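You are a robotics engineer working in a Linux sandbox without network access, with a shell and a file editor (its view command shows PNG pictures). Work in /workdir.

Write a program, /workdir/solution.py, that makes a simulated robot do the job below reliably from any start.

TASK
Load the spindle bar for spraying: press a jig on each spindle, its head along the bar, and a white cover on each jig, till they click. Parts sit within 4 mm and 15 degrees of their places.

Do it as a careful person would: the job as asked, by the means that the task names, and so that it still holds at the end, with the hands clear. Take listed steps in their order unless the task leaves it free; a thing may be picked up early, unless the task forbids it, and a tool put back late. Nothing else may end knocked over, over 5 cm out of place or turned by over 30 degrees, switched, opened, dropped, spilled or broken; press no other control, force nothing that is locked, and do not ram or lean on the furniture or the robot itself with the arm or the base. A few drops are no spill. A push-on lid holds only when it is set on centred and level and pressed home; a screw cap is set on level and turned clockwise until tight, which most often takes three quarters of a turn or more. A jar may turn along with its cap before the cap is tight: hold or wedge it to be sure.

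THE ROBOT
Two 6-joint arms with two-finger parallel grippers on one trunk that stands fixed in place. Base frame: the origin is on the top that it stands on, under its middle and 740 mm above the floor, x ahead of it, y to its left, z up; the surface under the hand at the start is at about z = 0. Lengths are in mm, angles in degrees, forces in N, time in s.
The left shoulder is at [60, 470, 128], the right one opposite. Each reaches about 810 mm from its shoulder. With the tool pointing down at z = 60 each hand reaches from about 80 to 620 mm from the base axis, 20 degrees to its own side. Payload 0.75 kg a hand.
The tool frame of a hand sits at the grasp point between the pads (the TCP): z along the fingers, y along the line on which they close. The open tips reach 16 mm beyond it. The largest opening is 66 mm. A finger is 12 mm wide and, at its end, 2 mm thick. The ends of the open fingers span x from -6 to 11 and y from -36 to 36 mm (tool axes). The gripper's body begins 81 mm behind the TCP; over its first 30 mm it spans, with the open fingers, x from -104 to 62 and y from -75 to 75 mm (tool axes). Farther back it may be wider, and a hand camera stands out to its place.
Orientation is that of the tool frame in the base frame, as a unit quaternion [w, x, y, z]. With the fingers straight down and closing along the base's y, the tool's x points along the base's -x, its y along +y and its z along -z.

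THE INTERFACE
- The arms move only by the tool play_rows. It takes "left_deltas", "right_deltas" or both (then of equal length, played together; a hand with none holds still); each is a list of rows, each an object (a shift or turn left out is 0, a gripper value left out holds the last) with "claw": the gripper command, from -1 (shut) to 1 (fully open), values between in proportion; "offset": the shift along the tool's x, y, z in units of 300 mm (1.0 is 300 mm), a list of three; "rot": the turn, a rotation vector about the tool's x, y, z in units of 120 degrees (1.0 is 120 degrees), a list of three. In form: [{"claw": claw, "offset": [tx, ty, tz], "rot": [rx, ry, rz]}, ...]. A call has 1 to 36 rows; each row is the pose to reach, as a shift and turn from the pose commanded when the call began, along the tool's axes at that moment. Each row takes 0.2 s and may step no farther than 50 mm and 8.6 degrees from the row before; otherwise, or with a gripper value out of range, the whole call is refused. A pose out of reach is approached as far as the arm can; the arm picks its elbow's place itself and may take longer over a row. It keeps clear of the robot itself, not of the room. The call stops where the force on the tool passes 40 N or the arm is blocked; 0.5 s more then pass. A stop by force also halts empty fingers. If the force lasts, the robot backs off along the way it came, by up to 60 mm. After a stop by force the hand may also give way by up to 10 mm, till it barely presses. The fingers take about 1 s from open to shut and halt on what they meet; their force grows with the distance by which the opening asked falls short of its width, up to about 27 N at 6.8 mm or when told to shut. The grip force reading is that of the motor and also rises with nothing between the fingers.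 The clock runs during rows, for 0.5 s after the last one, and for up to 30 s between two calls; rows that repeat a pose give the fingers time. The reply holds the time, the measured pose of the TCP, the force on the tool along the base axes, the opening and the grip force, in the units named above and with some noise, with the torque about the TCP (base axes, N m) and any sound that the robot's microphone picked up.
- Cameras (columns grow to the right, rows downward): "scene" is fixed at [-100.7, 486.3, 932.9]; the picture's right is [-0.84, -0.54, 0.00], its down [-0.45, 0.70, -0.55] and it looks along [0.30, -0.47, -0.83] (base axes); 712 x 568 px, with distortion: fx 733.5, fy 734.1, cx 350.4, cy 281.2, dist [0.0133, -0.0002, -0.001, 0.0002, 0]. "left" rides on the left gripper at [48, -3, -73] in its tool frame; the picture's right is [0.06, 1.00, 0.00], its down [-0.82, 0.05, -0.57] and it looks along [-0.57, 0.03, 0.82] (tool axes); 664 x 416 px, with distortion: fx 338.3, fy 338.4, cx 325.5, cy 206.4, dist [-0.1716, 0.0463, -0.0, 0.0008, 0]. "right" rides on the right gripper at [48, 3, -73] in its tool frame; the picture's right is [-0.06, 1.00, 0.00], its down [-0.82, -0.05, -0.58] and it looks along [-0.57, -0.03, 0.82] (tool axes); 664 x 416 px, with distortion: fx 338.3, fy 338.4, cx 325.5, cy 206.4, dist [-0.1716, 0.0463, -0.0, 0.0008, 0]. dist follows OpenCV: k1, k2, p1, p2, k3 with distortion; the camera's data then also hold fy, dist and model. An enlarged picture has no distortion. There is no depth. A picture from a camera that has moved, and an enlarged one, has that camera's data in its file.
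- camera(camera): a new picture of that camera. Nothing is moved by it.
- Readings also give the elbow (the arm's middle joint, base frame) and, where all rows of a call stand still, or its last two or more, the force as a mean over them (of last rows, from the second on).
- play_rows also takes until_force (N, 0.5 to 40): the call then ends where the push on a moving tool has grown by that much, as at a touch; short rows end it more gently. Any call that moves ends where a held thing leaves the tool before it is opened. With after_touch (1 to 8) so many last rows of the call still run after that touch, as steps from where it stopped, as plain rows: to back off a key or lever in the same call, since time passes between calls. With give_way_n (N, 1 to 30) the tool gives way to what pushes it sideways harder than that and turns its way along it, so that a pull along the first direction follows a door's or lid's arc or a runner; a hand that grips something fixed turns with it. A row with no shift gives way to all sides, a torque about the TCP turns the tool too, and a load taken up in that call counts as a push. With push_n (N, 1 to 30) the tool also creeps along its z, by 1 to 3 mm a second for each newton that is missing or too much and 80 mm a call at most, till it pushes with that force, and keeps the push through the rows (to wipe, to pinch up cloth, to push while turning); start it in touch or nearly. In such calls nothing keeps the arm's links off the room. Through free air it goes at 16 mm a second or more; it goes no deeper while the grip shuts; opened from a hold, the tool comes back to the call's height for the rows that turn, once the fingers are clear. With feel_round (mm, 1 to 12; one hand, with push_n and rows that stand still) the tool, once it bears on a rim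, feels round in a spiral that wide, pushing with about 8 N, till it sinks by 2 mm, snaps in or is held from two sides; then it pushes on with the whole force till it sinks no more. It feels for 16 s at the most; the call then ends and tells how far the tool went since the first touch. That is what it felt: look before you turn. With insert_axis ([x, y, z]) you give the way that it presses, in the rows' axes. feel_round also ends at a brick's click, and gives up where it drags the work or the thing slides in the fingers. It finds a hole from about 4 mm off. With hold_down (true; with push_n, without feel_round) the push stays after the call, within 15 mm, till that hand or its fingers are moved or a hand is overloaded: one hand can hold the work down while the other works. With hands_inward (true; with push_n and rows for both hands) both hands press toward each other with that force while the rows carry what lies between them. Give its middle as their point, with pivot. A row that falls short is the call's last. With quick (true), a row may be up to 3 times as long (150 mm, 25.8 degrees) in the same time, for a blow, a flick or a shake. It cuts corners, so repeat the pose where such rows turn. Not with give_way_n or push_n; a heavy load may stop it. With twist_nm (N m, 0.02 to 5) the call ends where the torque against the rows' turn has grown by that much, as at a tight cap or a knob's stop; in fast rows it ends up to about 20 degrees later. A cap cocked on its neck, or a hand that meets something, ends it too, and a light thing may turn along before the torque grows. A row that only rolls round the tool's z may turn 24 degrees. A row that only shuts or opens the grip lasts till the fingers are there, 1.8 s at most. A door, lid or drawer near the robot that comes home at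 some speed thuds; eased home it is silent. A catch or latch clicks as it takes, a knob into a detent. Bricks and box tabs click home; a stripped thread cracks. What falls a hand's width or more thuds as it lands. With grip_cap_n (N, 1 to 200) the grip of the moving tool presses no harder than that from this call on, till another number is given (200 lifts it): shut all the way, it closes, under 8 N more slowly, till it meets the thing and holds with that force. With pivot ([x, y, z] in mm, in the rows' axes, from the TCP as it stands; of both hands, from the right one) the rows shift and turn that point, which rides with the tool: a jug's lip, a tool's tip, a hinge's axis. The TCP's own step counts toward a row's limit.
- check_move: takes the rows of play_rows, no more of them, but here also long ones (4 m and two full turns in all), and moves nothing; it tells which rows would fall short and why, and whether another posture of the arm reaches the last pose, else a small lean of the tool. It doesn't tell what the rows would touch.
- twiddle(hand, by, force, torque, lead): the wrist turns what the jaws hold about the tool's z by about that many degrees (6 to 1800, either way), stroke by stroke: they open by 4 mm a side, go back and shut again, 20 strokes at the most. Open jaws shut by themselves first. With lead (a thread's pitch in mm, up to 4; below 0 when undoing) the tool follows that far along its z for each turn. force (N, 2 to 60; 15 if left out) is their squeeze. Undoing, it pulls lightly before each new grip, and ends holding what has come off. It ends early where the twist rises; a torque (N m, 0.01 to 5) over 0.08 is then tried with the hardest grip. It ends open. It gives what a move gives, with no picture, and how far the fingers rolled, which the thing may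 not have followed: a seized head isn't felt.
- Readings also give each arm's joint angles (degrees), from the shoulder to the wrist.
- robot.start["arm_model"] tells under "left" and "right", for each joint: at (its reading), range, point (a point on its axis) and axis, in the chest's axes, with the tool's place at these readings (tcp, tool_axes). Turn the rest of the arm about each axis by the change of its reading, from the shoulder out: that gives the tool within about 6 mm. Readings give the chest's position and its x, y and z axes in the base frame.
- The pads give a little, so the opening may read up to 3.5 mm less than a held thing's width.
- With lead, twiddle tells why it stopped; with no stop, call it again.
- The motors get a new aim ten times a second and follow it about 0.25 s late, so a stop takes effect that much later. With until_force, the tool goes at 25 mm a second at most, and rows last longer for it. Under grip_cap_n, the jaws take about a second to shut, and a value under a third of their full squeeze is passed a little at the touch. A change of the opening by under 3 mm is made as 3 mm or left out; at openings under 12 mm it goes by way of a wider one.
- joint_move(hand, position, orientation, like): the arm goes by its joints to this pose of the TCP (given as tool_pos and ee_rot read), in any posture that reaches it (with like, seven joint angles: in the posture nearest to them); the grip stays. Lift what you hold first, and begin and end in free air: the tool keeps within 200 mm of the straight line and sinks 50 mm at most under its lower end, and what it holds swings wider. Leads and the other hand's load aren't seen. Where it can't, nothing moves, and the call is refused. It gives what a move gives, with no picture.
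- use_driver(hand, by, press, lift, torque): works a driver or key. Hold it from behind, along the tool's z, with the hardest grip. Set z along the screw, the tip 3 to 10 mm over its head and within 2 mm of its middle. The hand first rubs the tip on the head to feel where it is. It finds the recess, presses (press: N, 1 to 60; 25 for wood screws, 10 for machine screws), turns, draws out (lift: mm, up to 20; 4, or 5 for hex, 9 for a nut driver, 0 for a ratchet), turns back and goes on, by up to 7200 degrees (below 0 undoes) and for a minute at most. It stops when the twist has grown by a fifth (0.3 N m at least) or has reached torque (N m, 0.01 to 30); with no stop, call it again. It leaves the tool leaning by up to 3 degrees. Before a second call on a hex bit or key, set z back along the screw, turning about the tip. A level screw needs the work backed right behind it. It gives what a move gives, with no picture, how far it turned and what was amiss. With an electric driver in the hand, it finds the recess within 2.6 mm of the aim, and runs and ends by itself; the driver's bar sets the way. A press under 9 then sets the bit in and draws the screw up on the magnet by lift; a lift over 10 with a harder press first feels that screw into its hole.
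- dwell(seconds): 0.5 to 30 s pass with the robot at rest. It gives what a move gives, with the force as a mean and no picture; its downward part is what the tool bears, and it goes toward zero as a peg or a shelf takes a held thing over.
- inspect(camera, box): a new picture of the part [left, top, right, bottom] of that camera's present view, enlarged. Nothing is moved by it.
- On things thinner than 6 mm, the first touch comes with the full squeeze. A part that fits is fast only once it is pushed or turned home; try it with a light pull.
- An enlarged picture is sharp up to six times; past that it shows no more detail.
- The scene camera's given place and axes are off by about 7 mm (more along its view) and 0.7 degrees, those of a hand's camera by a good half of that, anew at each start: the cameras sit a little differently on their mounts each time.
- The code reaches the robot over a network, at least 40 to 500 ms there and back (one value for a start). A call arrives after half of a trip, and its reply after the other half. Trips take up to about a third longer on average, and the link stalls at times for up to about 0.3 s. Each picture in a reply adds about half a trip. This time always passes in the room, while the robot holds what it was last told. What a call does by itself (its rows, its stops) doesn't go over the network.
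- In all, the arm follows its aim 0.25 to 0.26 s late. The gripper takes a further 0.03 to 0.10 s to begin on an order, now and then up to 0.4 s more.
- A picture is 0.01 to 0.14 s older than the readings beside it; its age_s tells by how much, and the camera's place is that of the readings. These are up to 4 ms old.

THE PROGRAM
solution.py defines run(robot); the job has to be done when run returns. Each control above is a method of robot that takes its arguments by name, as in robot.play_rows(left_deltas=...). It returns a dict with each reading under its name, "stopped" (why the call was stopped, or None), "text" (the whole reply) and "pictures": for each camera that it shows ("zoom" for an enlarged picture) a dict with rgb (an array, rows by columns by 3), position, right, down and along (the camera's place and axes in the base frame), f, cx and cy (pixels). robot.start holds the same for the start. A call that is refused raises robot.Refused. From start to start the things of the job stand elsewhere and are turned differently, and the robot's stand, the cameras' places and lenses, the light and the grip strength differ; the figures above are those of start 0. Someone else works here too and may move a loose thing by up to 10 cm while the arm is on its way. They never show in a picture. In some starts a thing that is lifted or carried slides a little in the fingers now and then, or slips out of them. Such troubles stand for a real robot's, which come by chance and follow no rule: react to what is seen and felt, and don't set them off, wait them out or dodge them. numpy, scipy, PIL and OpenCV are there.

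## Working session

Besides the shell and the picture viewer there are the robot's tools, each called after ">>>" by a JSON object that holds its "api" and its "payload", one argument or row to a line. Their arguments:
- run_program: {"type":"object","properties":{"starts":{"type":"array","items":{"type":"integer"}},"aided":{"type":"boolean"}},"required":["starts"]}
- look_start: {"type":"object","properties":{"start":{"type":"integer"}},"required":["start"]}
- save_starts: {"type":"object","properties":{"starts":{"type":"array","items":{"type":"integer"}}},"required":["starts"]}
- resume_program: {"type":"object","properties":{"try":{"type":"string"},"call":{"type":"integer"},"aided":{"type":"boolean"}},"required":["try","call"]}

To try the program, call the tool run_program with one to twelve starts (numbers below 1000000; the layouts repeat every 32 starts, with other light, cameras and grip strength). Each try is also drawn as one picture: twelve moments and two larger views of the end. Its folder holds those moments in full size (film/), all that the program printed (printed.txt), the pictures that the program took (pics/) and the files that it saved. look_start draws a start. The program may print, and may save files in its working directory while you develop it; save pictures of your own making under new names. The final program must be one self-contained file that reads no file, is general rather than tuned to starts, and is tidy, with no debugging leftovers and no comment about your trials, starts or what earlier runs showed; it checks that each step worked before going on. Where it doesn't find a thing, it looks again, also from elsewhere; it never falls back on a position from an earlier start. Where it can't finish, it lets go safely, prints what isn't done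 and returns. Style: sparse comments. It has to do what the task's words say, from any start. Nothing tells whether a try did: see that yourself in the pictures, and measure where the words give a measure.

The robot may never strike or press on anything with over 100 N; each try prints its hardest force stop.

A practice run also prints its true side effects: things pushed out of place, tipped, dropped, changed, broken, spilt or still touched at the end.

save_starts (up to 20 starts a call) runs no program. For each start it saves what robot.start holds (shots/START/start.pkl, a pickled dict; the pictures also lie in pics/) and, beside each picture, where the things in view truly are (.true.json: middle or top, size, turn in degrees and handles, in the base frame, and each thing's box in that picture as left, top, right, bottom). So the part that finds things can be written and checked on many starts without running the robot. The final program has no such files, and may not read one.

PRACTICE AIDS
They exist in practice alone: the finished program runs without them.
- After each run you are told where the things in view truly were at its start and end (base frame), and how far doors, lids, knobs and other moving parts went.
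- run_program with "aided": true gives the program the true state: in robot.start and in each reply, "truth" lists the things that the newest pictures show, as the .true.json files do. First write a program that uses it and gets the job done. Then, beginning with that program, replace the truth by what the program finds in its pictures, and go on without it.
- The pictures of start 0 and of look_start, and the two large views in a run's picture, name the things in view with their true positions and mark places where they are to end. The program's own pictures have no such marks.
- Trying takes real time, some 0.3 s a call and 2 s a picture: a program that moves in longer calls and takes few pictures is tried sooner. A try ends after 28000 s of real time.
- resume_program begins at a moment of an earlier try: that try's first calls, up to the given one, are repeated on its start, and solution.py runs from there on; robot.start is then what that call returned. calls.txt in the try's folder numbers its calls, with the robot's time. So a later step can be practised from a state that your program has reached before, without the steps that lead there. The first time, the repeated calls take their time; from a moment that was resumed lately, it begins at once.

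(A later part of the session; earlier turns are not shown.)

```bash
cd /workdir && ls && wc -l src/*.py exp/*.py dev/*.py && cat build.py && cat src/a_geom.py src/b_shapes.py
```

```text
build.py
cache
cal0.pkl
cal2.pkl
dev
exp
meas.py
mont.py
old
pickviews.py
pics
runs
shots
solution.py
src
start0
t.py
v
  116 src/a_geom.py
  156 src/b_shapes.py
  150 src/c_view.py
  264 src/d_fit.py
  125 src/e_scene.py
  194 src/f_arm.py
  199 src/g_plan.py
  184 src/h_job.py
   37 exp/base.py
   28 exp/e1.py
   16 exp/e2.py
   20 exp/e3.py
   33 exp/shapefit.py
   16 exp/survey.py
   12 exp/survey2.py
   53 dev/cal.py
   65 dev/drv.py
   43 dev/kin.py
   53 dev/load.py
   24 dev/plansim.py
   11 dev/topview.py
 1799 total
import sys,glob,re
final='--final' in sys.argv; files=[a for a in sys.argv[1:] if not a.startswith('--')]
parts=[open(f).read() for f in sorted(glob.glob('/workdir/src/[a-y]_*.py'))]
if final: parts=[''.join(l for l in p.splitlines(True) if not l.rstrip().endswith('#dev')) for p in parts]
parts+=[open(f).read() for f in files]
open('/workdir/solution.py','w').write(''.join(parts))
print(sum(p.count('\n') for p in parts),'lines')
"""Loads the spindle bar: six jigs onto the spindles, then six covers onto the jigs.

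Lengths are in mm, angles in degrees, poses are 4x4 matrices in the base frame.
"""
import itertools

import cv2
import numpy as np
from scipy import ndimage
from scipy.spatial import cKDTree
from scipy.spatial.transform import Rotation

inv = np.linalg.inv
norm = np.linalg.norm
UP = np.array([0.0, 0.0, 1.0])
SIDES = ("left", "right")


# ---------------------------------------------------------------- geometry

def rot(vector):
    return cv2.Rodrigues(np.radians(np.asarray(vector, float)))[0]


def rotvec(R):
    return np.degrees(Rotation.from_matrix(R).as_rotvec())


def spin(axis, angle):
    """Rotation matrices about the coordinate axis 0, 1 or 2; angle may be an array."""
    angle = np.radians(np.asarray(angle, float))
    i, j = (axis + 1) % 3, (axis + 2) % 3
    R = np.zeros(angle.shape + (3, 3))
    R[..., axis, axis] = 1
    R[..., i, i] = R[..., j, j] = np.cos(angle)
    R[..., j, i] = np.sin(angle)
    R[..., i, j] = -R[..., j, i]
    return R


def pose(R=np.eye(3), p=(0, 0, 0)):
    R, p = np.asarray(R, float), np.asarray(p, float)
    T = np.zeros(np.broadcast_shapes(R.shape[:-2], p.shape[:-1]) + (4, 4))
    T[..., :3, :3], T[..., :3, 3], T[..., 3, 3] = R, p, 1
    return T


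def shift(*p):
    return pose(p=np.ravel(p))


def apply(T, points):
    return np.asarray(points, float) @ np.swapaxes(T[..., :3, :3], -1, -2) + (
        T[..., None, :3, 3] if np.ndim(points) > 1 else T[..., :3, 3])


def unit(v):
    v = np.asarray(v, float)
    return v / np.maximum(norm(v, axis=-1, keepdims=True), 1e-12)


def angle_between(a, b):
    return np.degrees(np.arccos(np.clip(np.sum(unit(a) * unit(b), -1), -1, 1)))


def gap(A, B):
    """Distance and angle between two poses."""
    cos = (np.sum(A[..., :3, :3] * B[..., :3, :3], (-1, -2)) - 1) / 2
    return norm(A[..., :3, 3] - B[..., :3, 3], axis=-1), np.degrees(np.arccos(np.clip(cos, -1, 1)))


def blend(A, B, fractions):
    t = np.asarray(fractions, float)[:, None]
    turn = Rotation.from_rotvec(t * np.radians(rotvec(A[:3, :3].T @ B[:3, :3]))).as_matrix()
    return pose(A[:3, :3] @ turn, A[:3, 3] + t * (B[:3, 3] - A[:3, 3]))


def grid(*axes):
    return np.stack(np.meshgrid(*axes, indexing="ij"), -1).reshape(-1, len(axes)).astype(float)


# ---------------------------------------------------------------- kinematics

SHOULDER = {"left": np.array([60.0, 470.0, 128.0]), "right": np.array([60.0, -470.0, 128.0])}
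UPPER_ARM, UPPER_BEND, FOREARM, HAND = 305.85, 11.227, 300.0, 199.744
LIMITS = np.array([[-150, 150], [-90, 66], [12, 165], [-160, 160], [14, 120], [-166, 166]], float)
WRIST_TO_TOOL = np.array([[0.0, 0, 1], [0, 1, 0], [-1, 0, 0]])


def forward(side, q):
    """Tool pose, elbow and wrist point for joint angles q (..., 6)."""
    q = np.asarray(q, float)
    swing = spin(2, q[..., 0])
    elbow = SHOULDER[side] + UPPER_ARM * (swing @ spin(1, q[..., 1] + UPPER_BEND))[..., 2]
    R = swing @ spin(1, q[..., 1] + q[..., 2] - 90)
    wrist = elbow + FOREARM * R[..., 0]
    R = R @ spin(0, q[..., 3]) @ spin(1, q[..., 4]) @ spin(0, q[..., 5])
    return pose(R @ WRIST_TO_TOOL, wrist + HAND * R[..., 0]), elbow, wrist


def inverse(side, T):
    """Joint angles (elbow up, wrist bent down) for tool poses; NaN where out of reach."""
    w = T[..., :3, 3] - HAND * T[..., :3, 2] - SHOULDER[side]
    d = norm(w, axis=-1)
    d = np.where((d > 100) & (d < UPPER_ARM + FOREARM - 0.5), d, np.nan)
    lift = np.degrees(np.arccos((UPPER_ARM ** 2 + d * d - FOREARM ** 2) / (2 * UPPER_ARM * d)))
    knee = np.degrees(np.arccos((UPPER_ARM ** 2 + FOREARM ** 2 - d * d) / (2 * UPPER_ARM * FOREARM)))
    q1 = np.degrees(np.arctan2(w[..., 1], w[..., 0]))
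    q2 = np.degrees(np.arctan2(np.hypot(w[..., 0], w[..., 1]), w[..., 2])) - lift - UPPER_BEND
    q3 = 180 - knee + UPPER_BEND
    M = np.swapaxes(spin(2, q1) @ spin(1, q2 + q3 - 90), -1, -2) @ T[..., :3, :3] @ WRIST_TO_TOOL.T
    q4 = np.degrees(np.arctan2(M[..., 1, 0], -M[..., 2, 0]))
    q5 = np.degrees(np.arccos(np.clip(M[..., 0, 0], -1, 1)))
    q6 = np.degrees(np.arctan2(M[..., 0, 1], M[..., 0, 2]))
    return np.stack([q1, q2, q3, q4, q5, q6], -1)


# ---------------------------------------------------------------- shapes

def refine(sheet, step):
    """Subdivides a grid of vertices (m, n, k) until no edge is longer than step."""
    for _ in range(2):
        counts = np.ceil(norm(np.diff(sheet[..., :3], axis=0), axis=-1).max(1) / step).clip(1).astype(int)
        strips = [np.linspace(a, b, n, endpoint=False) for a, b, n in zip(sheet, sheet[1:], counts)]
        sheet = np.concatenate(strips + [sheet[-1:]]).swapaxes(0, 1)
    return sheet


def thin_out(points, cell):
    """Indices of one point per cell."""
    key = np.floor(points / cell).astype(np.int64) @ [1 << 40, 1 << 20, 1]
    return np.unique(key, return_index=True)[1]


def lathe(profile, x=0.0, y=0.0, segments=16):
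    a = np.linspace(0, 2 * np.pi, segments + 1)
    return np.array([np.c_[x + r * np.cos(a), y + r * np.sin(a), np.full(len(a), z)] for r, z in profile])


def plate(x, y, z):
    return grid(x, y, [z]).reshape(2, 2, 3)


def box_sides(x, y, z):
    ring = [(x[0], y[0]), (x[1], y[0]), (x[1], y[1]), (x[0], y[1]), (x[0], y[0])]
    return np.array([[(*corner, height) for corner in ring] for height in z], float)


def arch(x, half, top, rise, feet, power=2.4):
    """U-shaped section at x, from the foot at -y over the top to the foot at +y."""
    a = np.linspace(np.pi, 0, 13)
    y = half * np.sign(np.cos(a)) * np.abs(np.cos(a)) ** (2 / power)
    z = top - rise + rise * np.abs(np.sin(a)) ** (2 / power)
    return np.c_[np.full(15, x), np.r_[-half, y, half], np.r_[feet[0], z, feet[1]]]


class Shape:
    """A body made of sheets: its possible outline edges, surface points and distance field."""

    def __init__(self, outlined, plain=(), step=2.5, field=True):
        edges = [self.edges_of(refine(sheet, step)) for sheet in outlined]
        self.edge_at, self.edge_along, self.side_a, self.side_b = np.concatenate(edges, 1)
        fine = np.vstack([refine(s, step * 0.28).reshape(-1, 3) for s in [*outlined, *plain]])
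        self.points = fine[thin_out(fine, step)]
        self.low, self.high = fine.min(0), fine.max(0)
        self.centre = (self.low + self.high) / 2
        self.radius = norm(self.points - self.centre, axis=1).max()
        self.field = None
        if field:
            self.corner = self.low - 16
            empty = np.ones(np.ceil(self.high - self.low + 33).astype(int), bool)
            empty[tuple(np.rint(fine - self.corner).astype(int).T)] = False
            self.field = ndimage.distance_transform_edt(empty).astype(np.float32)

    @staticmethod
    def edges_of(sheet):
        found = []
        for s in (sheet, sheet.swapaxes(0, 1)):
            at, along = (s[:, 1:] + s[:, :-1]) / 2, np.diff(s, axis=1)
            across = np.diff(at, axis=0)
            if np.allclose(s[0], s[-1]):
                sides = across, -np.roll(across, 1, 0)
                at, along = at[:-1], along[:-1]
            else:
                sides = np.concatenate([across, -across[-1:]]), np.concatenate([across[:1], -across])
            found.append(np.reshape([at, along, *sides], (4, -1, 3)))
        return np.concatenate(found, 1)

    def distance(self, points):
        """Distance from the surface, good up to 16 mm."""
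        index = np.rint(points - self.corner).astype(np.int32)
        return self.field[tuple(np.clip(index[..., k], 0, self.field.shape[k] - 1) for k in range(3))]

    def hides(self, points, directions):
        """Whether rays from these points run into the body."""
        steps = np.arange(0, 1.4 * self.radius, 1.1, dtype=np.float32)[:, None, None]
        return (self.distance(points.astype(np.float32) + steps * directions.astype(np.float32)) < 0.5).any(0)


def jig_shape():
    """Origin at the socket's mouth, z up the stem, x along the head, the long wall at +y."""
    socket = lathe([(3.8, 0), (6, 0), (6, 36), (6.3, 36.6), (6.3, 39.6), (3.5, 41.6)])
    neck = np.array([box_sides((-w, w), y, [z])[0] for z, w, y in
                     [(41, 5, (-2.6, 3.2)), (55, 5.3, (2.7, 6.8)), (64, 6.3, (5.9, 9.1)), (68, 7.6, (7.2, 9.7))]])
    sections = [(8, 100, 78, 68), (26, 100, 78, 68), (30, 99.6, 79, 69.5), (33, 96.5, 80, 70)]
    heads = [np.array([arch(sign * x, 9.8, top, top - 90, feet) for x, top, *feet in sections]) for sign in (-1, 1)]
    bridge = grid([-8, 8], [9.8], [68, 91]).reshape(2, 2, 3)
    ribs = [grid([x], [-8.5, 8.5], [79, 85]).reshape(2, 2, 3) for x in (-9, 9)]
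    return Shape([socket, neck, *heads, bridge], ribs)


def cover_shape():
    """Origin in the middle, x along the cover, z toward its crown."""
    half = [(19.5, 12.1, 15.5, -13), (26.5, 12.1, 15.5, -15.8), (29, 12.1, 15.5, -15.8),
            (33.1, 11.1, 15.2, -15.4), (35.1, 10.5, 12.5, -13.4), (36.1, 9.9, 10.8, -11.1)]
    sections = [(-x, *rest) for x, *rest in half[::-1]] + half
    return Shape([np.array([arch(x, w, top, top - 3.3, (foot, foot), 3.0) for x, w, top, foot in sections])])


JIG, COVER = jig_shape(), cover_shape()

# The bar, rack and tray have x along their length and the origin on the table.
PINS = 90.0 * (np.arange(6) - 2.5)
BAR_TOP, SEAT_HEIGHT, PIN_TOP = 16.0, 36.0, 68.0
COVER_HEIGHT = 88.0     # of a seated cover's middle over its jig's origin
PIN = [(6.5, 16), (6.5, 19), (5, 19), (5, SEAT_HEIGHT), (3.1, SEAT_HEIGHT), (3.1, 64), (1.5, PIN_TOP)]
BAR = Shape([plate((-275, 275), (-25, 25), BAR_TOP)] + [lathe(PIN, x) for x in PINS],
            [box_sides((-275, 275), (-25, 25), (0, BAR_TOP))], step=3.5, field=False)
SPINDLE = Shape([lathe(PIN)], field=False)
HOLES = 44.0 * (np.arange(6) - 2.5)
RACK = Shape([plate((-135, 135), (-20, 20), 30)],
             [box_sides((-135, 135), (-20, 20), (0, 30)), plate((-152, 152), (-20, 20), 5)], step=3.5, field=False)
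TRAY = Shape([plate((-88.5, 88.5), (-66.5, 66.5), 15)],
             [box_sides((-88.5, 88.5), (-66.5, 66.5), (0, 15))], step=4, field=False)
# The leaflet is a tent; its origin is the middle of its front foot, and it faces +y.
LEAFLET = Shape([np.array([[(x, 0, 0), (x, -96, 265)] for x in (-210, 210)], float)],
                [np.array([[(x, -193, 0), (x, -96, 265)] for x in (-210, 210)], float)], step=7, field=False)

# Sections of a finger in tool axes: z, x from and to, y from and to (outward from the pad).
FINGER = np.array([(-73, -21, 21, 5, 26), (-58, -21, 21, 5, 26), (-50, -28, 28, 4.5, 26), (-42, -27, 27, 4, 24.5),
                   (-35, -24, 21.5, 3.4, 22), (-20, -17.5, 16.5, 2.3, 17), (0, -10, 12.5, 1, 9), (16, -3.5, 8.5, 0, 2)])
FINGER_TIP = np.array([2.5, 0.0, 16.0])
HAND_BOXES = np.array([((-18, -76, -99), (28, 76, -73)), ((18, -14, -96), (64, 14, -69)),
                       ((-108, -23, -139), (-40, 23, -95)), ((-43, -22, -135), (15, 22, -85)),
                       ((-44, -44, -240), (44, 44, -132))], float)


def finger_corners(opening, sign, grow=0.0):
    return np.array([[(x, sign * (opening / 2 + y), z + grow) for x in (x0 - grow, x1 + grow) for y in (y0 - grow, y1 + grow)]
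                     for z, x0, x1, y0, y1 in FINGER])


def hand_corners(opening):
    boxes = [grid(*box.T) for box in HAND_BOXES]
    return np.vstack([finger_corners(opening, sign).reshape(-1, 3) for sign in (-1, 1)] + boxes)


def box_distance(outside):
    """Signed distance from the overshoots along three axes."""
    return np.sqrt(sum(np.maximum(d, 0) ** 2 for d in outside)) + np.minimum(np.maximum.reduce(outside), 0)


def finger_distance(points, opening):
    x, y, z = points[..., 0], np.abs(points[..., 1]) - opening / 2, points[..., 2]
    x0, x1, y0, y1 = (np.interp(z, FINGER[:, 0], FINGER[:, k]) for k in range(1, 5))
    return box_distance([0.93 * np.maximum(x0 - x, x - x1), np.maximum(y0 - y, 0.93 * (y - y1)), np.maximum(z - 16, -73 - z)])


def body_distance(points):
    return np.minimum.reduce([box_distance([np.maximum(low[k] - points[..., k], points[..., k] - high[k]) for k in range(3)])
                              for low, high in HAND_BOXES])
```

```bash
cd /workdir && cat src/c_view.py src/d_fit.py
```

```text
# ---------------------------------------------------------------- pictures and calibration

CANVAS = (800, 480)


def camera_pose(picture):
    axes = np.c_[picture["right"], picture["down"], picture["along"]]
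    return pose(Rotation.from_matrix(axes).as_matrix(), picture["position"])


class Model:
    """How an arm and its camera truly stand, against what their readings say."""

    # Spread of the errors: six joints, camera turn, camera shift, base tilt, base shift, lens.
    SPREAD = np.array([0.6] * 3 + [3.0] * 3 + [0.3] * 3 + [3.0] * 3 + [0.2] * 2 + [2.0] * 3 + [0.4, 0.7, 0.7])

    def __init__(self, side, start):
        self.side = side
        picture = start["pictures"][side]
        signs = [-1, 1, 1, -1, 1, -1] if side == "left" else 1
        q = np.array(start["arm_model"][side]["at"])[[0, 1, 3, 4, 5, 6]] * signs
        self.given_mount = inv(forward(side, q)[0]) @ camera_pose(picture)
        self.given_f = picture["f"]
        K = np.array([[picture["f"], 0, picture["cx"]], [0, picture.get("fy", picture["f"]), picture["cy"]], [0, 0, 1]])
        straight = np.array([[picture["f"], 0, CANVAS[0] / 2], [0, picture["f"], CANVAS[1] / 2], [0, 0, 1]])
        self.maps = cv2.initUndistortRectifyMap(K, np.array(picture.get("dist", np.zeros(5))), None, straight, CANVAS, cv2.CV_32FC1)
        height, width = picture["rgb"].shape[:2]
        self.frame = (self.maps[0] > 2) & (self.maps[0] < width - 3) & (self.maps[1] > 2) & (self.maps[1] < height - 3)
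        self.level = np.eye(4)
        self.set_errors(np.zeros(len(self.SPREAD)))

    def set_errors(self, e):
        self.errors, self.offsets = e, e[:6]
        self.mount = pose(rot(e[6:9]), e[9:12]) @ self.given_mount
        foot = SHOULDER[self.side] * [1, 1, 0]
        self.base = self.level @ pose(rot([e[12], e[13], 0]), foot + e[14:17]) @ shift(-foot)
        self.f = self.given_f * (1 + e[17] / 100)
        self.centre = np.array(CANVAS) / 2 + e[18:20]

    def tool(self, q):
        return self.base @ forward(self.side, q + self.offsets)[0]

    def solve(self, T):
        return inverse(self.side, inv(self.base) @ T) - self.offsets


class View:
    """An undistorted picture of a hand camera."""

    def __init__(self, picture, model, opening):
        self.model, self.opening = model, opening
        self.q = inverse(model.side, camera_pose(picture) @ inv(model.given_mount))
        self.rgb = cv2.remap(picture["rgb"], *model.maps, cv2.INTER_CUBIC, borderMode=cv2.BORDER_REPLICATE)
        self.locate()

    def locate(self):
        self.tool = self.model.tool(self.q)
        self.pose = self.tool @ self.model.mount
        self.eye, self.from_base = self.pose[:3, 3], inv(self.pose)
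        free = self.model.frame.astype(np.uint8)
        for sign in (-1, 1):
            sections = finger_corners(self.opening, sign, 0.7)[2:]
            for pair in zip(sections, sections[1:]):
                outline = self.project(apply(self.tool, np.vstack(pair)))
                cv2.fillConvexPoly(free, cv2.convexHull(np.int32(np.rint(outline))), 0)
        self.free = cv2.erode(free, np.ones((3, 3), np.uint8))

    def project(self, points):
        local = apply(self.from_base, points)
        return self.model.centre + self.model.f * local[..., :2] / np.maximum(local[..., 2:], 5)

    def hide(self, points):
        """Leaves out the part of the picture that these points span."""
        cv2.fillConvexPoly(self.free, cv2.convexHull(np.int32(np.rint(self.project(points)))), 0)
        self.free = cv2.erode(self.free, np.ones((5, 5), np.uint8))

    def shows(self, pixels):
        return sample(self.free, pixels, cv2.INTER_NEAREST) > 0


def sample(image, pixels, mode=cv2.INTER_LINEAR):
    """Image values at pixel positions (..., 2); zero outside."""
    flat = np.reshape(pixels, (-1, 2)).astype(np.float32)
    padded = np.zeros((len(flat) // 256 + 1, 256, 2), np.float32)
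    padded.reshape(-1, 2)[:len(flat)] = flat
    values = cv2.remap(image, padded, None, mode)
    return values.reshape(-1, *image.shape[2:])[:len(flat)].reshape(np.shape(pixels)[:-1] + image.shape[2:])


def features(view):
    gray = cv2.cvtColor(view.rgb, cv2.COLOR_RGB2GRAY)
    mask = view.free & (cv2.blur(view.rgb.max(2), (5, 5)) > 50)
    keys, desc = cv2.SIFT_create(900, contrastThreshold=0.02).detectAndCompute(gray, mask)
    if len(keys) < 12:
        return np.zeros((0, 2)), None
    return np.array([k.pt for k in keys]) - 0.25, np.sqrt(desc / desc.sum(1, keepdims=True))


def match_views(views):
    """Rows of: view, other view, pixel, other pixel."""
    rows = [np.zeros((0, 6))]
    found = [(k, *features(view)) for k, view in enumerate(views)]
    for (i, at_i, desc_i), (j, at_j, desc_j) in itertools.combinations([f for f in found if len(f[1])], 2):
        likeness = desc_i @ desc_j.T
        best = likeness.argmax(1)
        second, first = np.partition(likeness, -2, axis=1)[:, -2:].T
        keep = (1 - first < 0.55 * (1 - second)) & (likeness.argmax(0)[best] == np.arange(len(best)))
        if keep.sum() < 12:
            continue
        a, b = at_i[keep], at_j[best[keep]]
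        rays = [(at - v.model.centre) / v.model.f for at, v in ((a, views[i]), (b, views[j]))]
        inliers = cv2.findEssentialMat(*rays, np.eye(3), cv2.USAC_DEFAULT, 0.999, 0.004)[1]
        if inliers is not None and inliers.sum() >= 12:
            keep = np.flatnonzero(inliers)
            keep = keep[::1 + len(keep) // 80]
            rows.append(np.c_[np.full(len(keep), i), np.full(len(keep), j), a[keep], b[keep]])
    return np.vstack(rows)


def calibrate(models, views):
    """Fits the arms' errors so that rays to the same features meet. Returns how many do."""
    matches = match_views(views)
    i, j = matches[:, :2].astype(int).T
    q = np.array([v.q for v in views])
    spread = np.tile(Model.SPREAD, len(models))

    def misses(x):
        cameras, lenses = np.zeros((len(views), 4, 4)), np.zeros((len(views), 3))
        for model, errors in zip(models, np.split(x, len(models))):
            model.set_errors(errors.copy())
            own = np.array([v.model is model for v in views])
            cameras[own], lenses[own] = model.tool(q[own]) @ model.mount, (*model.centre, model.f)
        a, b = (np.einsum("nij,nj->ni", cameras[k, :3, :3], unit(np.c_[at - lenses[k, :2], lenses[k, 2]]))
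                for k, at in ((i, matches[:, 2:4]), (j, matches[:, 4:6])))
        baseline = unit(cameras[j, :3, 3] - cameras[i, :3, 3])
        across_a, across_b = np.cross(baseline, a), np.cross(baseline, b)
        return lenses[i, 2] * np.sum(across_a * b, 1) / np.sqrt(np.sum(across_a ** 2 + across_b ** 2, 1) + 1e-9)

    x = np.concatenate([model.errors for model in models])
    for tolerance in (30, 20, 12, 7, 4, 2, 1, 0.7, 0.5, 0.5, 0.5):
        r = misses(x)
        J = np.stack([misses(x + 1e-3 * step) - r for step in np.eye(len(x))], 1) / 1e-3
        weight = (1 + (r / tolerance) ** 2) ** -1.5 / (2 * tolerance) ** 2
        x = x - np.linalg.solve(J.T @ (J * weight[:, None]) + np.diag(spread ** -2), J.T @ (weight * r) + x / spread ** 2)
    agreeing = int(np.sum(np.abs(misses(x)) < 0.7))
    for view in views:
        view.locate()
    return agreeing



# ---------------------------------------------------------------- finding things

GREEN, ORANGE, GREY, DARK, WHITE, PALE = range(6)


def ramp(value, zero, one):
    return np.clip((value - zero) / (one - zero), 0, 1)


def colour_classes(view):
    """How much each pixel belongs to each colour; the table's green is the reference."""
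    rgb = cv2.GaussianBlur(view.rgb.astype(np.float32), (0, 0), 0.7)
    red, green, blue = np.moveaxis(rgb, 2, 0)
    chroma = (red - green) / (red + green + 16)
    table = (chroma < -0.24) & (green > blue) & (view.free > 0)
    level, tint = (float(np.median(a[table])) for a in (green, chroma)) if table.sum() > 3000 else (120, -0.31)
    light = rgb.mean(2) / level
    greens, oranges = ramp(chroma, -0.11, -0.2), ramp(chroma, 0.03, 0.13)
    neutral = 1 - greens - oranges
    darks, whites = neutral * ramp(light, 0.8, 0.55), neutral * ramp(light, 1.2, 1.5)
    pale = ramp(chroma, tint + 0.02, tint + 0.08) * ramp(chroma, -0.06, -0.13) * ramp(light, 0.7, 0.85)
    return np.dstack([greens, oranges, neutral - darks - whites, darks, whites, pale])


class Volume:
    """For each cell of a box, the mean colour classes that the views see through it."""

    def __init__(self, views, low, high, cell=3.0):
        self.low, self.cell = np.array(low, float), cell
        nx, ny, nz = self.size = np.ceil((np.array(high) - self.low) / cell).astype(int) + 1
        total = np.zeros((2, nz, nx, ny, 4), np.float32)
        for view in views:
            free = view.free.astype(np.float32)[..., None]
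            layers = np.split(np.dstack([colour_classes(view) * free, free, free]), 2, axis=2)
            K = np.array([[view.model.f, 0, view.model.centre[0]], [0, view.model.f, view.model.centre[1]], [0, 0, 1]])
            P = K @ (view.from_base @ shift(self.low))[:3] * [cell, cell, cell, 1]
            depth = P[2, 0] * np.arange(nx)[:, None] + P[2, 1] * np.arange(ny) + P[2, 3]
            for k in range(nz):
                H = np.c_[P[:, 1], P[:, 0], P[:, 3] + k * P[:, 2]]
                ahead = depth + k * P[2, 2]
                weight = ((ahead > 40) / (ahead ** 2 + 250 ** 2) * 250 ** 2).astype(np.float32)[..., None]
                for half, layer in zip(total, layers):
                    half[k] += weight * cv2.warpPerspective(layer, H, (ny, nx), flags=cv2.INTER_LINEAR | cv2.WARP_INVERSE_MAP)
        self.seen = np.moveaxis(total[1, ..., 3], 0, 2).copy()
        self.colours = [np.moveaxis(total[k // 4, ..., k % 4], 0, 2) / (self.seen + 0.1) for k in range(6)]

    def centres(self, index):
        return self.low + self.cell * index

    def erase(self, colour, near):
        """Takes a colour out of the cells for which near(points) holds."""
        index = np.argwhere(self.colours[colour] > 0.15)
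        self.colours[colour][tuple(index[near(self.centres(index))].T)] = 0

    def search(self, template, seeds, rotations, count):
        """The best distinct poses of a template, a list of (points, weights by colour)."""
        pad = int(max(norm(points, axis=1).max() for points, _ in template) / self.cell) + 2
        score = np.zeros((len(seeds), len(rotations)), np.float32)
        low, high = seeds.min(0) - pad, seeds.max(0) + pad + 1
        crop = tuple(slice(max(a, 0), b) for a, b in zip(low, high))
        margins = np.c_[np.maximum(-low, 0), np.maximum(high - self.size, 0)]
        strides = np.array([(high - low)[1] * (high - low)[2], (high - low)[2], 1])
        origins = ((seeds - low) @ strides).astype(np.int32)
        for points, weights in template:
            field = np.pad(sum(w * self.colours[colour][crop] for colour, w in weights.items()), margins, "edge").ravel()
            for point in points:
                score += field[origins[:, None] + (np.rint(rotations @ point / self.cell) @ strides).astype(np.int32)] / len(points)
        best = np.argsort(-score.ravel())[:4000]
        seed, rotation = np.unravel_index(best, score.shape)
        poses, found = pose(rotations[rotation], self.centres(seeds[seed])), []
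        while len(poses) and len(found) < count:
            found.append(poses[0])
            moved, turned = gap(poses, poses[0])
            poses = poses[moved / 14 + turned / 40 > 1]
        return found


def outline(shape, T, view, limit=220):
    """Points of a shape's outline that a view shows, with the outward directions there."""
    ray = shape.edge_at - apply(inv(T), view.eye)
    normal = np.cross(ray, shape.edge_along)
    a, b = (np.einsum("ij,ij->i", normal, side) for side in (shape.side_a, shape.side_b))
    pick = np.flatnonzero(a * b > 0)
    pick = pick[view.shows(view.project(apply(T, shape.edge_at[pick])))]
    length = np.cumsum(norm(normal[pick], axis=1) / norm(ray[pick], axis=1))
    if len(pick):
        pick = pick[np.unique(length // max(2.0, length[-1] / limit), return_index=True)[1]]
    at, ray, normal = shape.edge_at[pick], unit(ray[pick]), -np.sign(a[pick, None]) * unit(normal[pick])
    outer = np.ones(len(at), bool)
    if shape.field is not None:
        keep = ~shape.hides(at + 1.5 * normal, -ray)
        at, ray, normal = at[keep], ray[keep], normal[keep]
        outer = ~shape.hides(at + 1.5 * normal, ray)
    return apply(T, at), normal @ T[:3, :3].T, np.cross(ray, normal) @ T[:3, :3].T, outer


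def edge_profiles(shape, T, view, reach):
    """Colour profiles across a shape's outline in a view."""
    at, normal, along, outer = outline(shape, T, view)
    pixels = view.project(at)
    tangent = unit(view.project(at + along) - pixels)
    across = tangent[:, ::-1] * [1, -1]
    scale = np.sum((view.project(at + normal) - pixels) * across, 1)
    across, scale = across * np.sign(scale)[:, None], np.abs(scale) + 1e-6
    step = np.maximum(0.7, reach * scale / 9)
    line = pixels[:, None] + (step[:, None] * np.arange(-11, 12))[..., None] * across[:, None]
    profile = sum(sample(view.rgb, line + k * tangent[:, None]).astype(np.float32) for k in (-1, 0, 1)) / 3
    return at, normal, outer, scale, step, profile, view.shows(line)


def edge_candidates(profile, shown, solid):
    """Where along each profile there are edges, and how sure each one is."""
    rise = norm(profile[:, 2:] - profile[:, :-2], axis=2) / (profile[:, 1:-1].mean(2) + 60)
    before, here, after = rise[:, :-2], rise[:, 1:-1], rise[:, 2:]
    place = np.arange(-9, 10) + 0.5 * (after - before) / np.maximum(2 * here - before - after, 1e-6)
    sure = here ** 2 / (here ** 2 + 0.1 ** 2) * (here >= before) * (here > after) * shown[:, :-4] * shown[:, 4:]
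    if solid:
        red, green = profile[:, :-4, 0], profile[:, :-4, 1]
        sure = sure * ramp((red - green) / (red + green + 16), -0.26, -0.17)
    return place, sure


LOOSE, UPRIGHT = (20, 20, 20, 15, 15, 15), (0.3, 0.3, 5, 10, 10, 3)


def fit(shape, T, views, spread=LOOSE, reaches=(7, 4, 2.5), solid=True):
    """Moves a shape until its outline lies on the pictures' edges. Returns the pose and the share that does.

    spread tells how far the first guess may be off: turns about, and shifts along, the shape's own axes.
    """
    middle, start = shift(shape.centre), T
    stiffness = np.diag(np.array(spread, float) ** -2)
    for reach in reaches:
        at, normal, outer, scale, step, profile, shown = (
            np.concatenate(column) for column in zip(*(edge_profiles(shape, T, view, reach) for view in views)))
        if outer.sum() < 15:
            return T, 0.0
        place, sure = edge_candidates(profile, shown, solid)
        place = place * (step / scale)[:, None]
        arm, normal = apply(inv(T @ middle), at), normal @ T[:3, :3]
        J = np.c_[np.radians(np.cross(arm, normal)), normal]
        so_far = inv(start @ middle) @ T @ middle
        so_far = np.r_[rotvec(so_far[:3, :3]), so_far[:3, 3]]
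        noise = (0.7 / scale) ** 2 + 0.5 ** 2
        x, rows = np.zeros(6), np.arange(len(at))
        for width in reach * np.array([0.55, 0.45, 0.35, 0.28, 0.2, 0.15]):
            miss = place - (J @ x)[:, None]
            likely = sure * np.exp(-0.5 * miss ** 2 / (noise + width ** 2)[:, None])
            best = likely.argmax(1)
            weight = likely[rows, best] * np.where(outer, 0.25, 0.1) / (noise + 0.3 * width ** 2)
            x += np.linalg.solve(J.T @ (J * weight[:, None]) + stiffness,
                                 J.T @ (weight * miss[rows, best]) - stiffness @ (so_far + x))
        T = T @ middle @ pose(rot(x[:3]), x[3:]) @ inv(middle)
    agree = (sure * np.exp(-0.5 * (place - (J @ x)[:, None]) ** 2 / (1.5 * noise)[:, None])).max(1)
    return T, float(np.average(agree, weights=np.where(outer, 1, 0.3) * np.minimum(scale, 1.5)))


def best_views(shape, T, views, count=8):
    points = apply(T, shape.points[::len(shape.points) // 60])
    merit = [view.shows(view.project(points)).mean() ** 2 / np.median(norm(points - view.eye, axis=1)) for view in views]
    return [views[k] for k in np.argsort(merit)[::-1][:count] if merit[k] > 0.1 * max(merit)]


def rim(x, y, z):
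    return refine(box_sides((-x, x), (-y, y), (z, z)), max(x, y) / 6)[0]


def all_rotations(directions=240, rolls=16):
    k = np.arange(directions) + 0.5
    tilts = spin(2, 137.508 * k) @ spin(1, np.degrees(np.arccos(1 - 2 * k / directions)))
    return (tilts[:, None] @ spin(2, np.arange(rolls) * 360 / rolls)).reshape(-1, 3, 3)


ROTATIONS, YAWS = all_rotations(), spin(2, np.arange(0, 360, 2))

BAR.template = [(grid(np.linspace(-268, 268, 15), [-18, 0, 18], [16]), {GREY: 1, PALE: -1}),
                (rim(283, 33, 16), {GREY: -1}), (grid(PINS, [0], [24, 36]), {DARK: 1})]
RACK.template = [(rim(128, 14, 30), {WHITE: 1}), (rim(142, 27, 30), {WHITE: -1}), (grid(HOLES, [0], [30]), {DARK: 0.5})]
TRAY.template = [(rim(82, 60, 7), {PALE: 1}), (rim(95, 73, 7), {PALE: -1})]
LEAFLET.template = [(grid(np.linspace(-203, 203, 15), [-7, -30], [3]), {WHITE: 1, GREEN: -0.5}),
                    (grid(np.linspace(-203, 203, 15), [6], [0]), {WHITE: -1, GREEN: 0.5}),
                    (grid([-204, 204], [-6, -12], [0]), {GREEN: -0.5}), (grid([-217, 217], [-4, -10], [0]), {GREEN: 0.5})]

# A part's template is centred on its anchor, a point that shows its colour from all sides.
JIG.colour, JIG.anchor, JIG.halo = ORANGE, np.array([0, 4.7, 55]), 8
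JIG.template = [(grid([0], [0], [3, 9, 15, 21, 27]), {DARK: 1, GREY: 0.4}),
                (np.array([(0, 0, 42), (0, 2.5, 48), (0, 4.7, 55), (0, 7, 62), (0, 9, 69)]), {ORANGE: 1}),
                (grid([-27, -14, 14, 27], [9], [72]), {ORANGE: 0.6, GREY: 0.2}),
                (grid([-28, -14, 14, 28], [-6, 7], [84, 95]), {ORANGE: 0.8, GREY: 0.8}),
                (np.vstack([grid([-13, 13], [3], [45, 58]), grid([-26, 26], [8], [60]), grid([-40, 40], [4], [75, 90])]), {ORANGE: -1})]
JIG.twins = pose(spin(2, [0, 180]))
COVER.colour, COVER.anchor, COVER.halo = WHITE, np.zeros(3), 13
COVER.template = [(np.vstack([grid([-30, -15, 0, 15, 30], [-11, 11], [-9, 6]), grid([-30, -15, 0, 15, 30], [0], [13])]), {WHITE: 1, GREY: 0.5, GREEN: -1}),
                  (np.vstack([grid([-24, 0, 24], [-20, 20], [0]), grid([-24, 0, 24], [0], [-22, 22]), grid([-43, 43], [-6, 6], [0])]), {WHITE: -1})]
COVER.twins = pose(spin(0, [0, 90, 180, 270]))


def find_fixture(shape, volume, colour, height, rises=(0,)):
    """The pose of a thing that stands on the table and shows this colour above its origin."""
    floor = int(round(-volume.low[2] / volume.cell))
    layer = ndimage.uniform_filter(volume.colours[colour][:, :, floor + int(height / volume.cell)], 5)
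    cells = np.argwhere(layer > 0.35 * layer.max())
    seeds = np.vstack([np.c_[cells, np.full(len(cells), floor + rise)] for rise in rises])
    return volume.search(shape.template, seeds, YAWS if shape is LEAFLET else YAWS[:90], 1)[0]


def best_fit(shape, guesses, views):
    """Fits a part from each guess, and the best one also in its look-alike poses."""
    near = best_views(shape, guesses[0], views)
    if not near:
        return guesses[0], 0.0
    T = max((fit(shape, guess, near) for guess in guesses), key=lambda found: found[1])[0]
    near = best_views(shape, T, views, 10) or near
    return max((fit(shape, T @ twin, near) for twin in shape.twins), key=lambda found: found[1])


def find_parts(shape, volume, views, wanted):
    """Poses and scores of loose parts, found one colour blob after the other."""
    found = []
    template = [(points - shape.anchor, weights) for points, weights in shape.template]
    for _ in range(3 * wanted + 3):
        blobs = ndimage.uniform_filter(volume.colours[shape.colour], 3)
        peak = np.array(np.unravel_index(blobs.argmax(), blobs.shape))
        if blobs.max() < 0.3 or len(found) == wanted:
            break
        seeds = np.argwhere(blobs > 0.5 * blobs.max())
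        seeds = seeds[norm(seeds - peak, axis=1) < 45 / volume.cell]
        seeds = seeds[np.argsort(-blobs[tuple(seeds.T)])[:1200:2]]
        guesses = [T @ shift(-shape.anchor) for T in volume.search(template, seeds, ROTATIONS, 10)]
        T, score = best_fit(shape, guesses, views)
        good = score > 0.4 and all(overlap(shape, T, other) < 0.3 for other, _ in found)
        if good:
            found.append((T, score))
            volume.erase(shape.colour, lambda points: shape.distance(apply(inv(T), points)) < shape.halo)
        else:
            volume.erase(shape.colour, lambda points: norm(points - volume.centres(peak), axis=1) < 25)
    return found


def overlap(shape, A, B):
    return np.mean(shape.distance(apply(inv(A) @ B, shape.points)) < 2.5)


def rest_near(shape, T):
    """The nearest pose in which the part lies flat, with the spread that is left to it."""
    centre = apply(T, shape.centre)
    rest = max(shape.rests[:, 1], key=lambda rest: rest[2, :3] @ T[2, :3])
    up = T[:3, :3] @ rest[2, :3]
    R = rot(unit(np.cross(up, UP)) * angle_between(up, UP)) @ T[:3, :3]
    level = np.abs(rest[2, :3]) > 0.9
    return pose(R, centre - R @ shape.centre), np.r_[np.where(level, 20, 0.7), np.full(3, 10)]


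def refit(shape, T, views):
    """Finds a part near its last pose, which is preferred, as is lying flat."""
    found = []
    for twin, bonus in zip(shape.twins, (0.04, 0, 0, 0)):
        loose, score = fit(shape, T @ twin, views)
        flat, spread = rest_near(shape, loose)
        flat, flat_score = fit(shape, flat, views, spread)
        found += [(score + bonus, loose, score), (flat_score + bonus + 0.04, flat, flat_score)]
    return max(found, key=lambda option: option[0])[1:]
```

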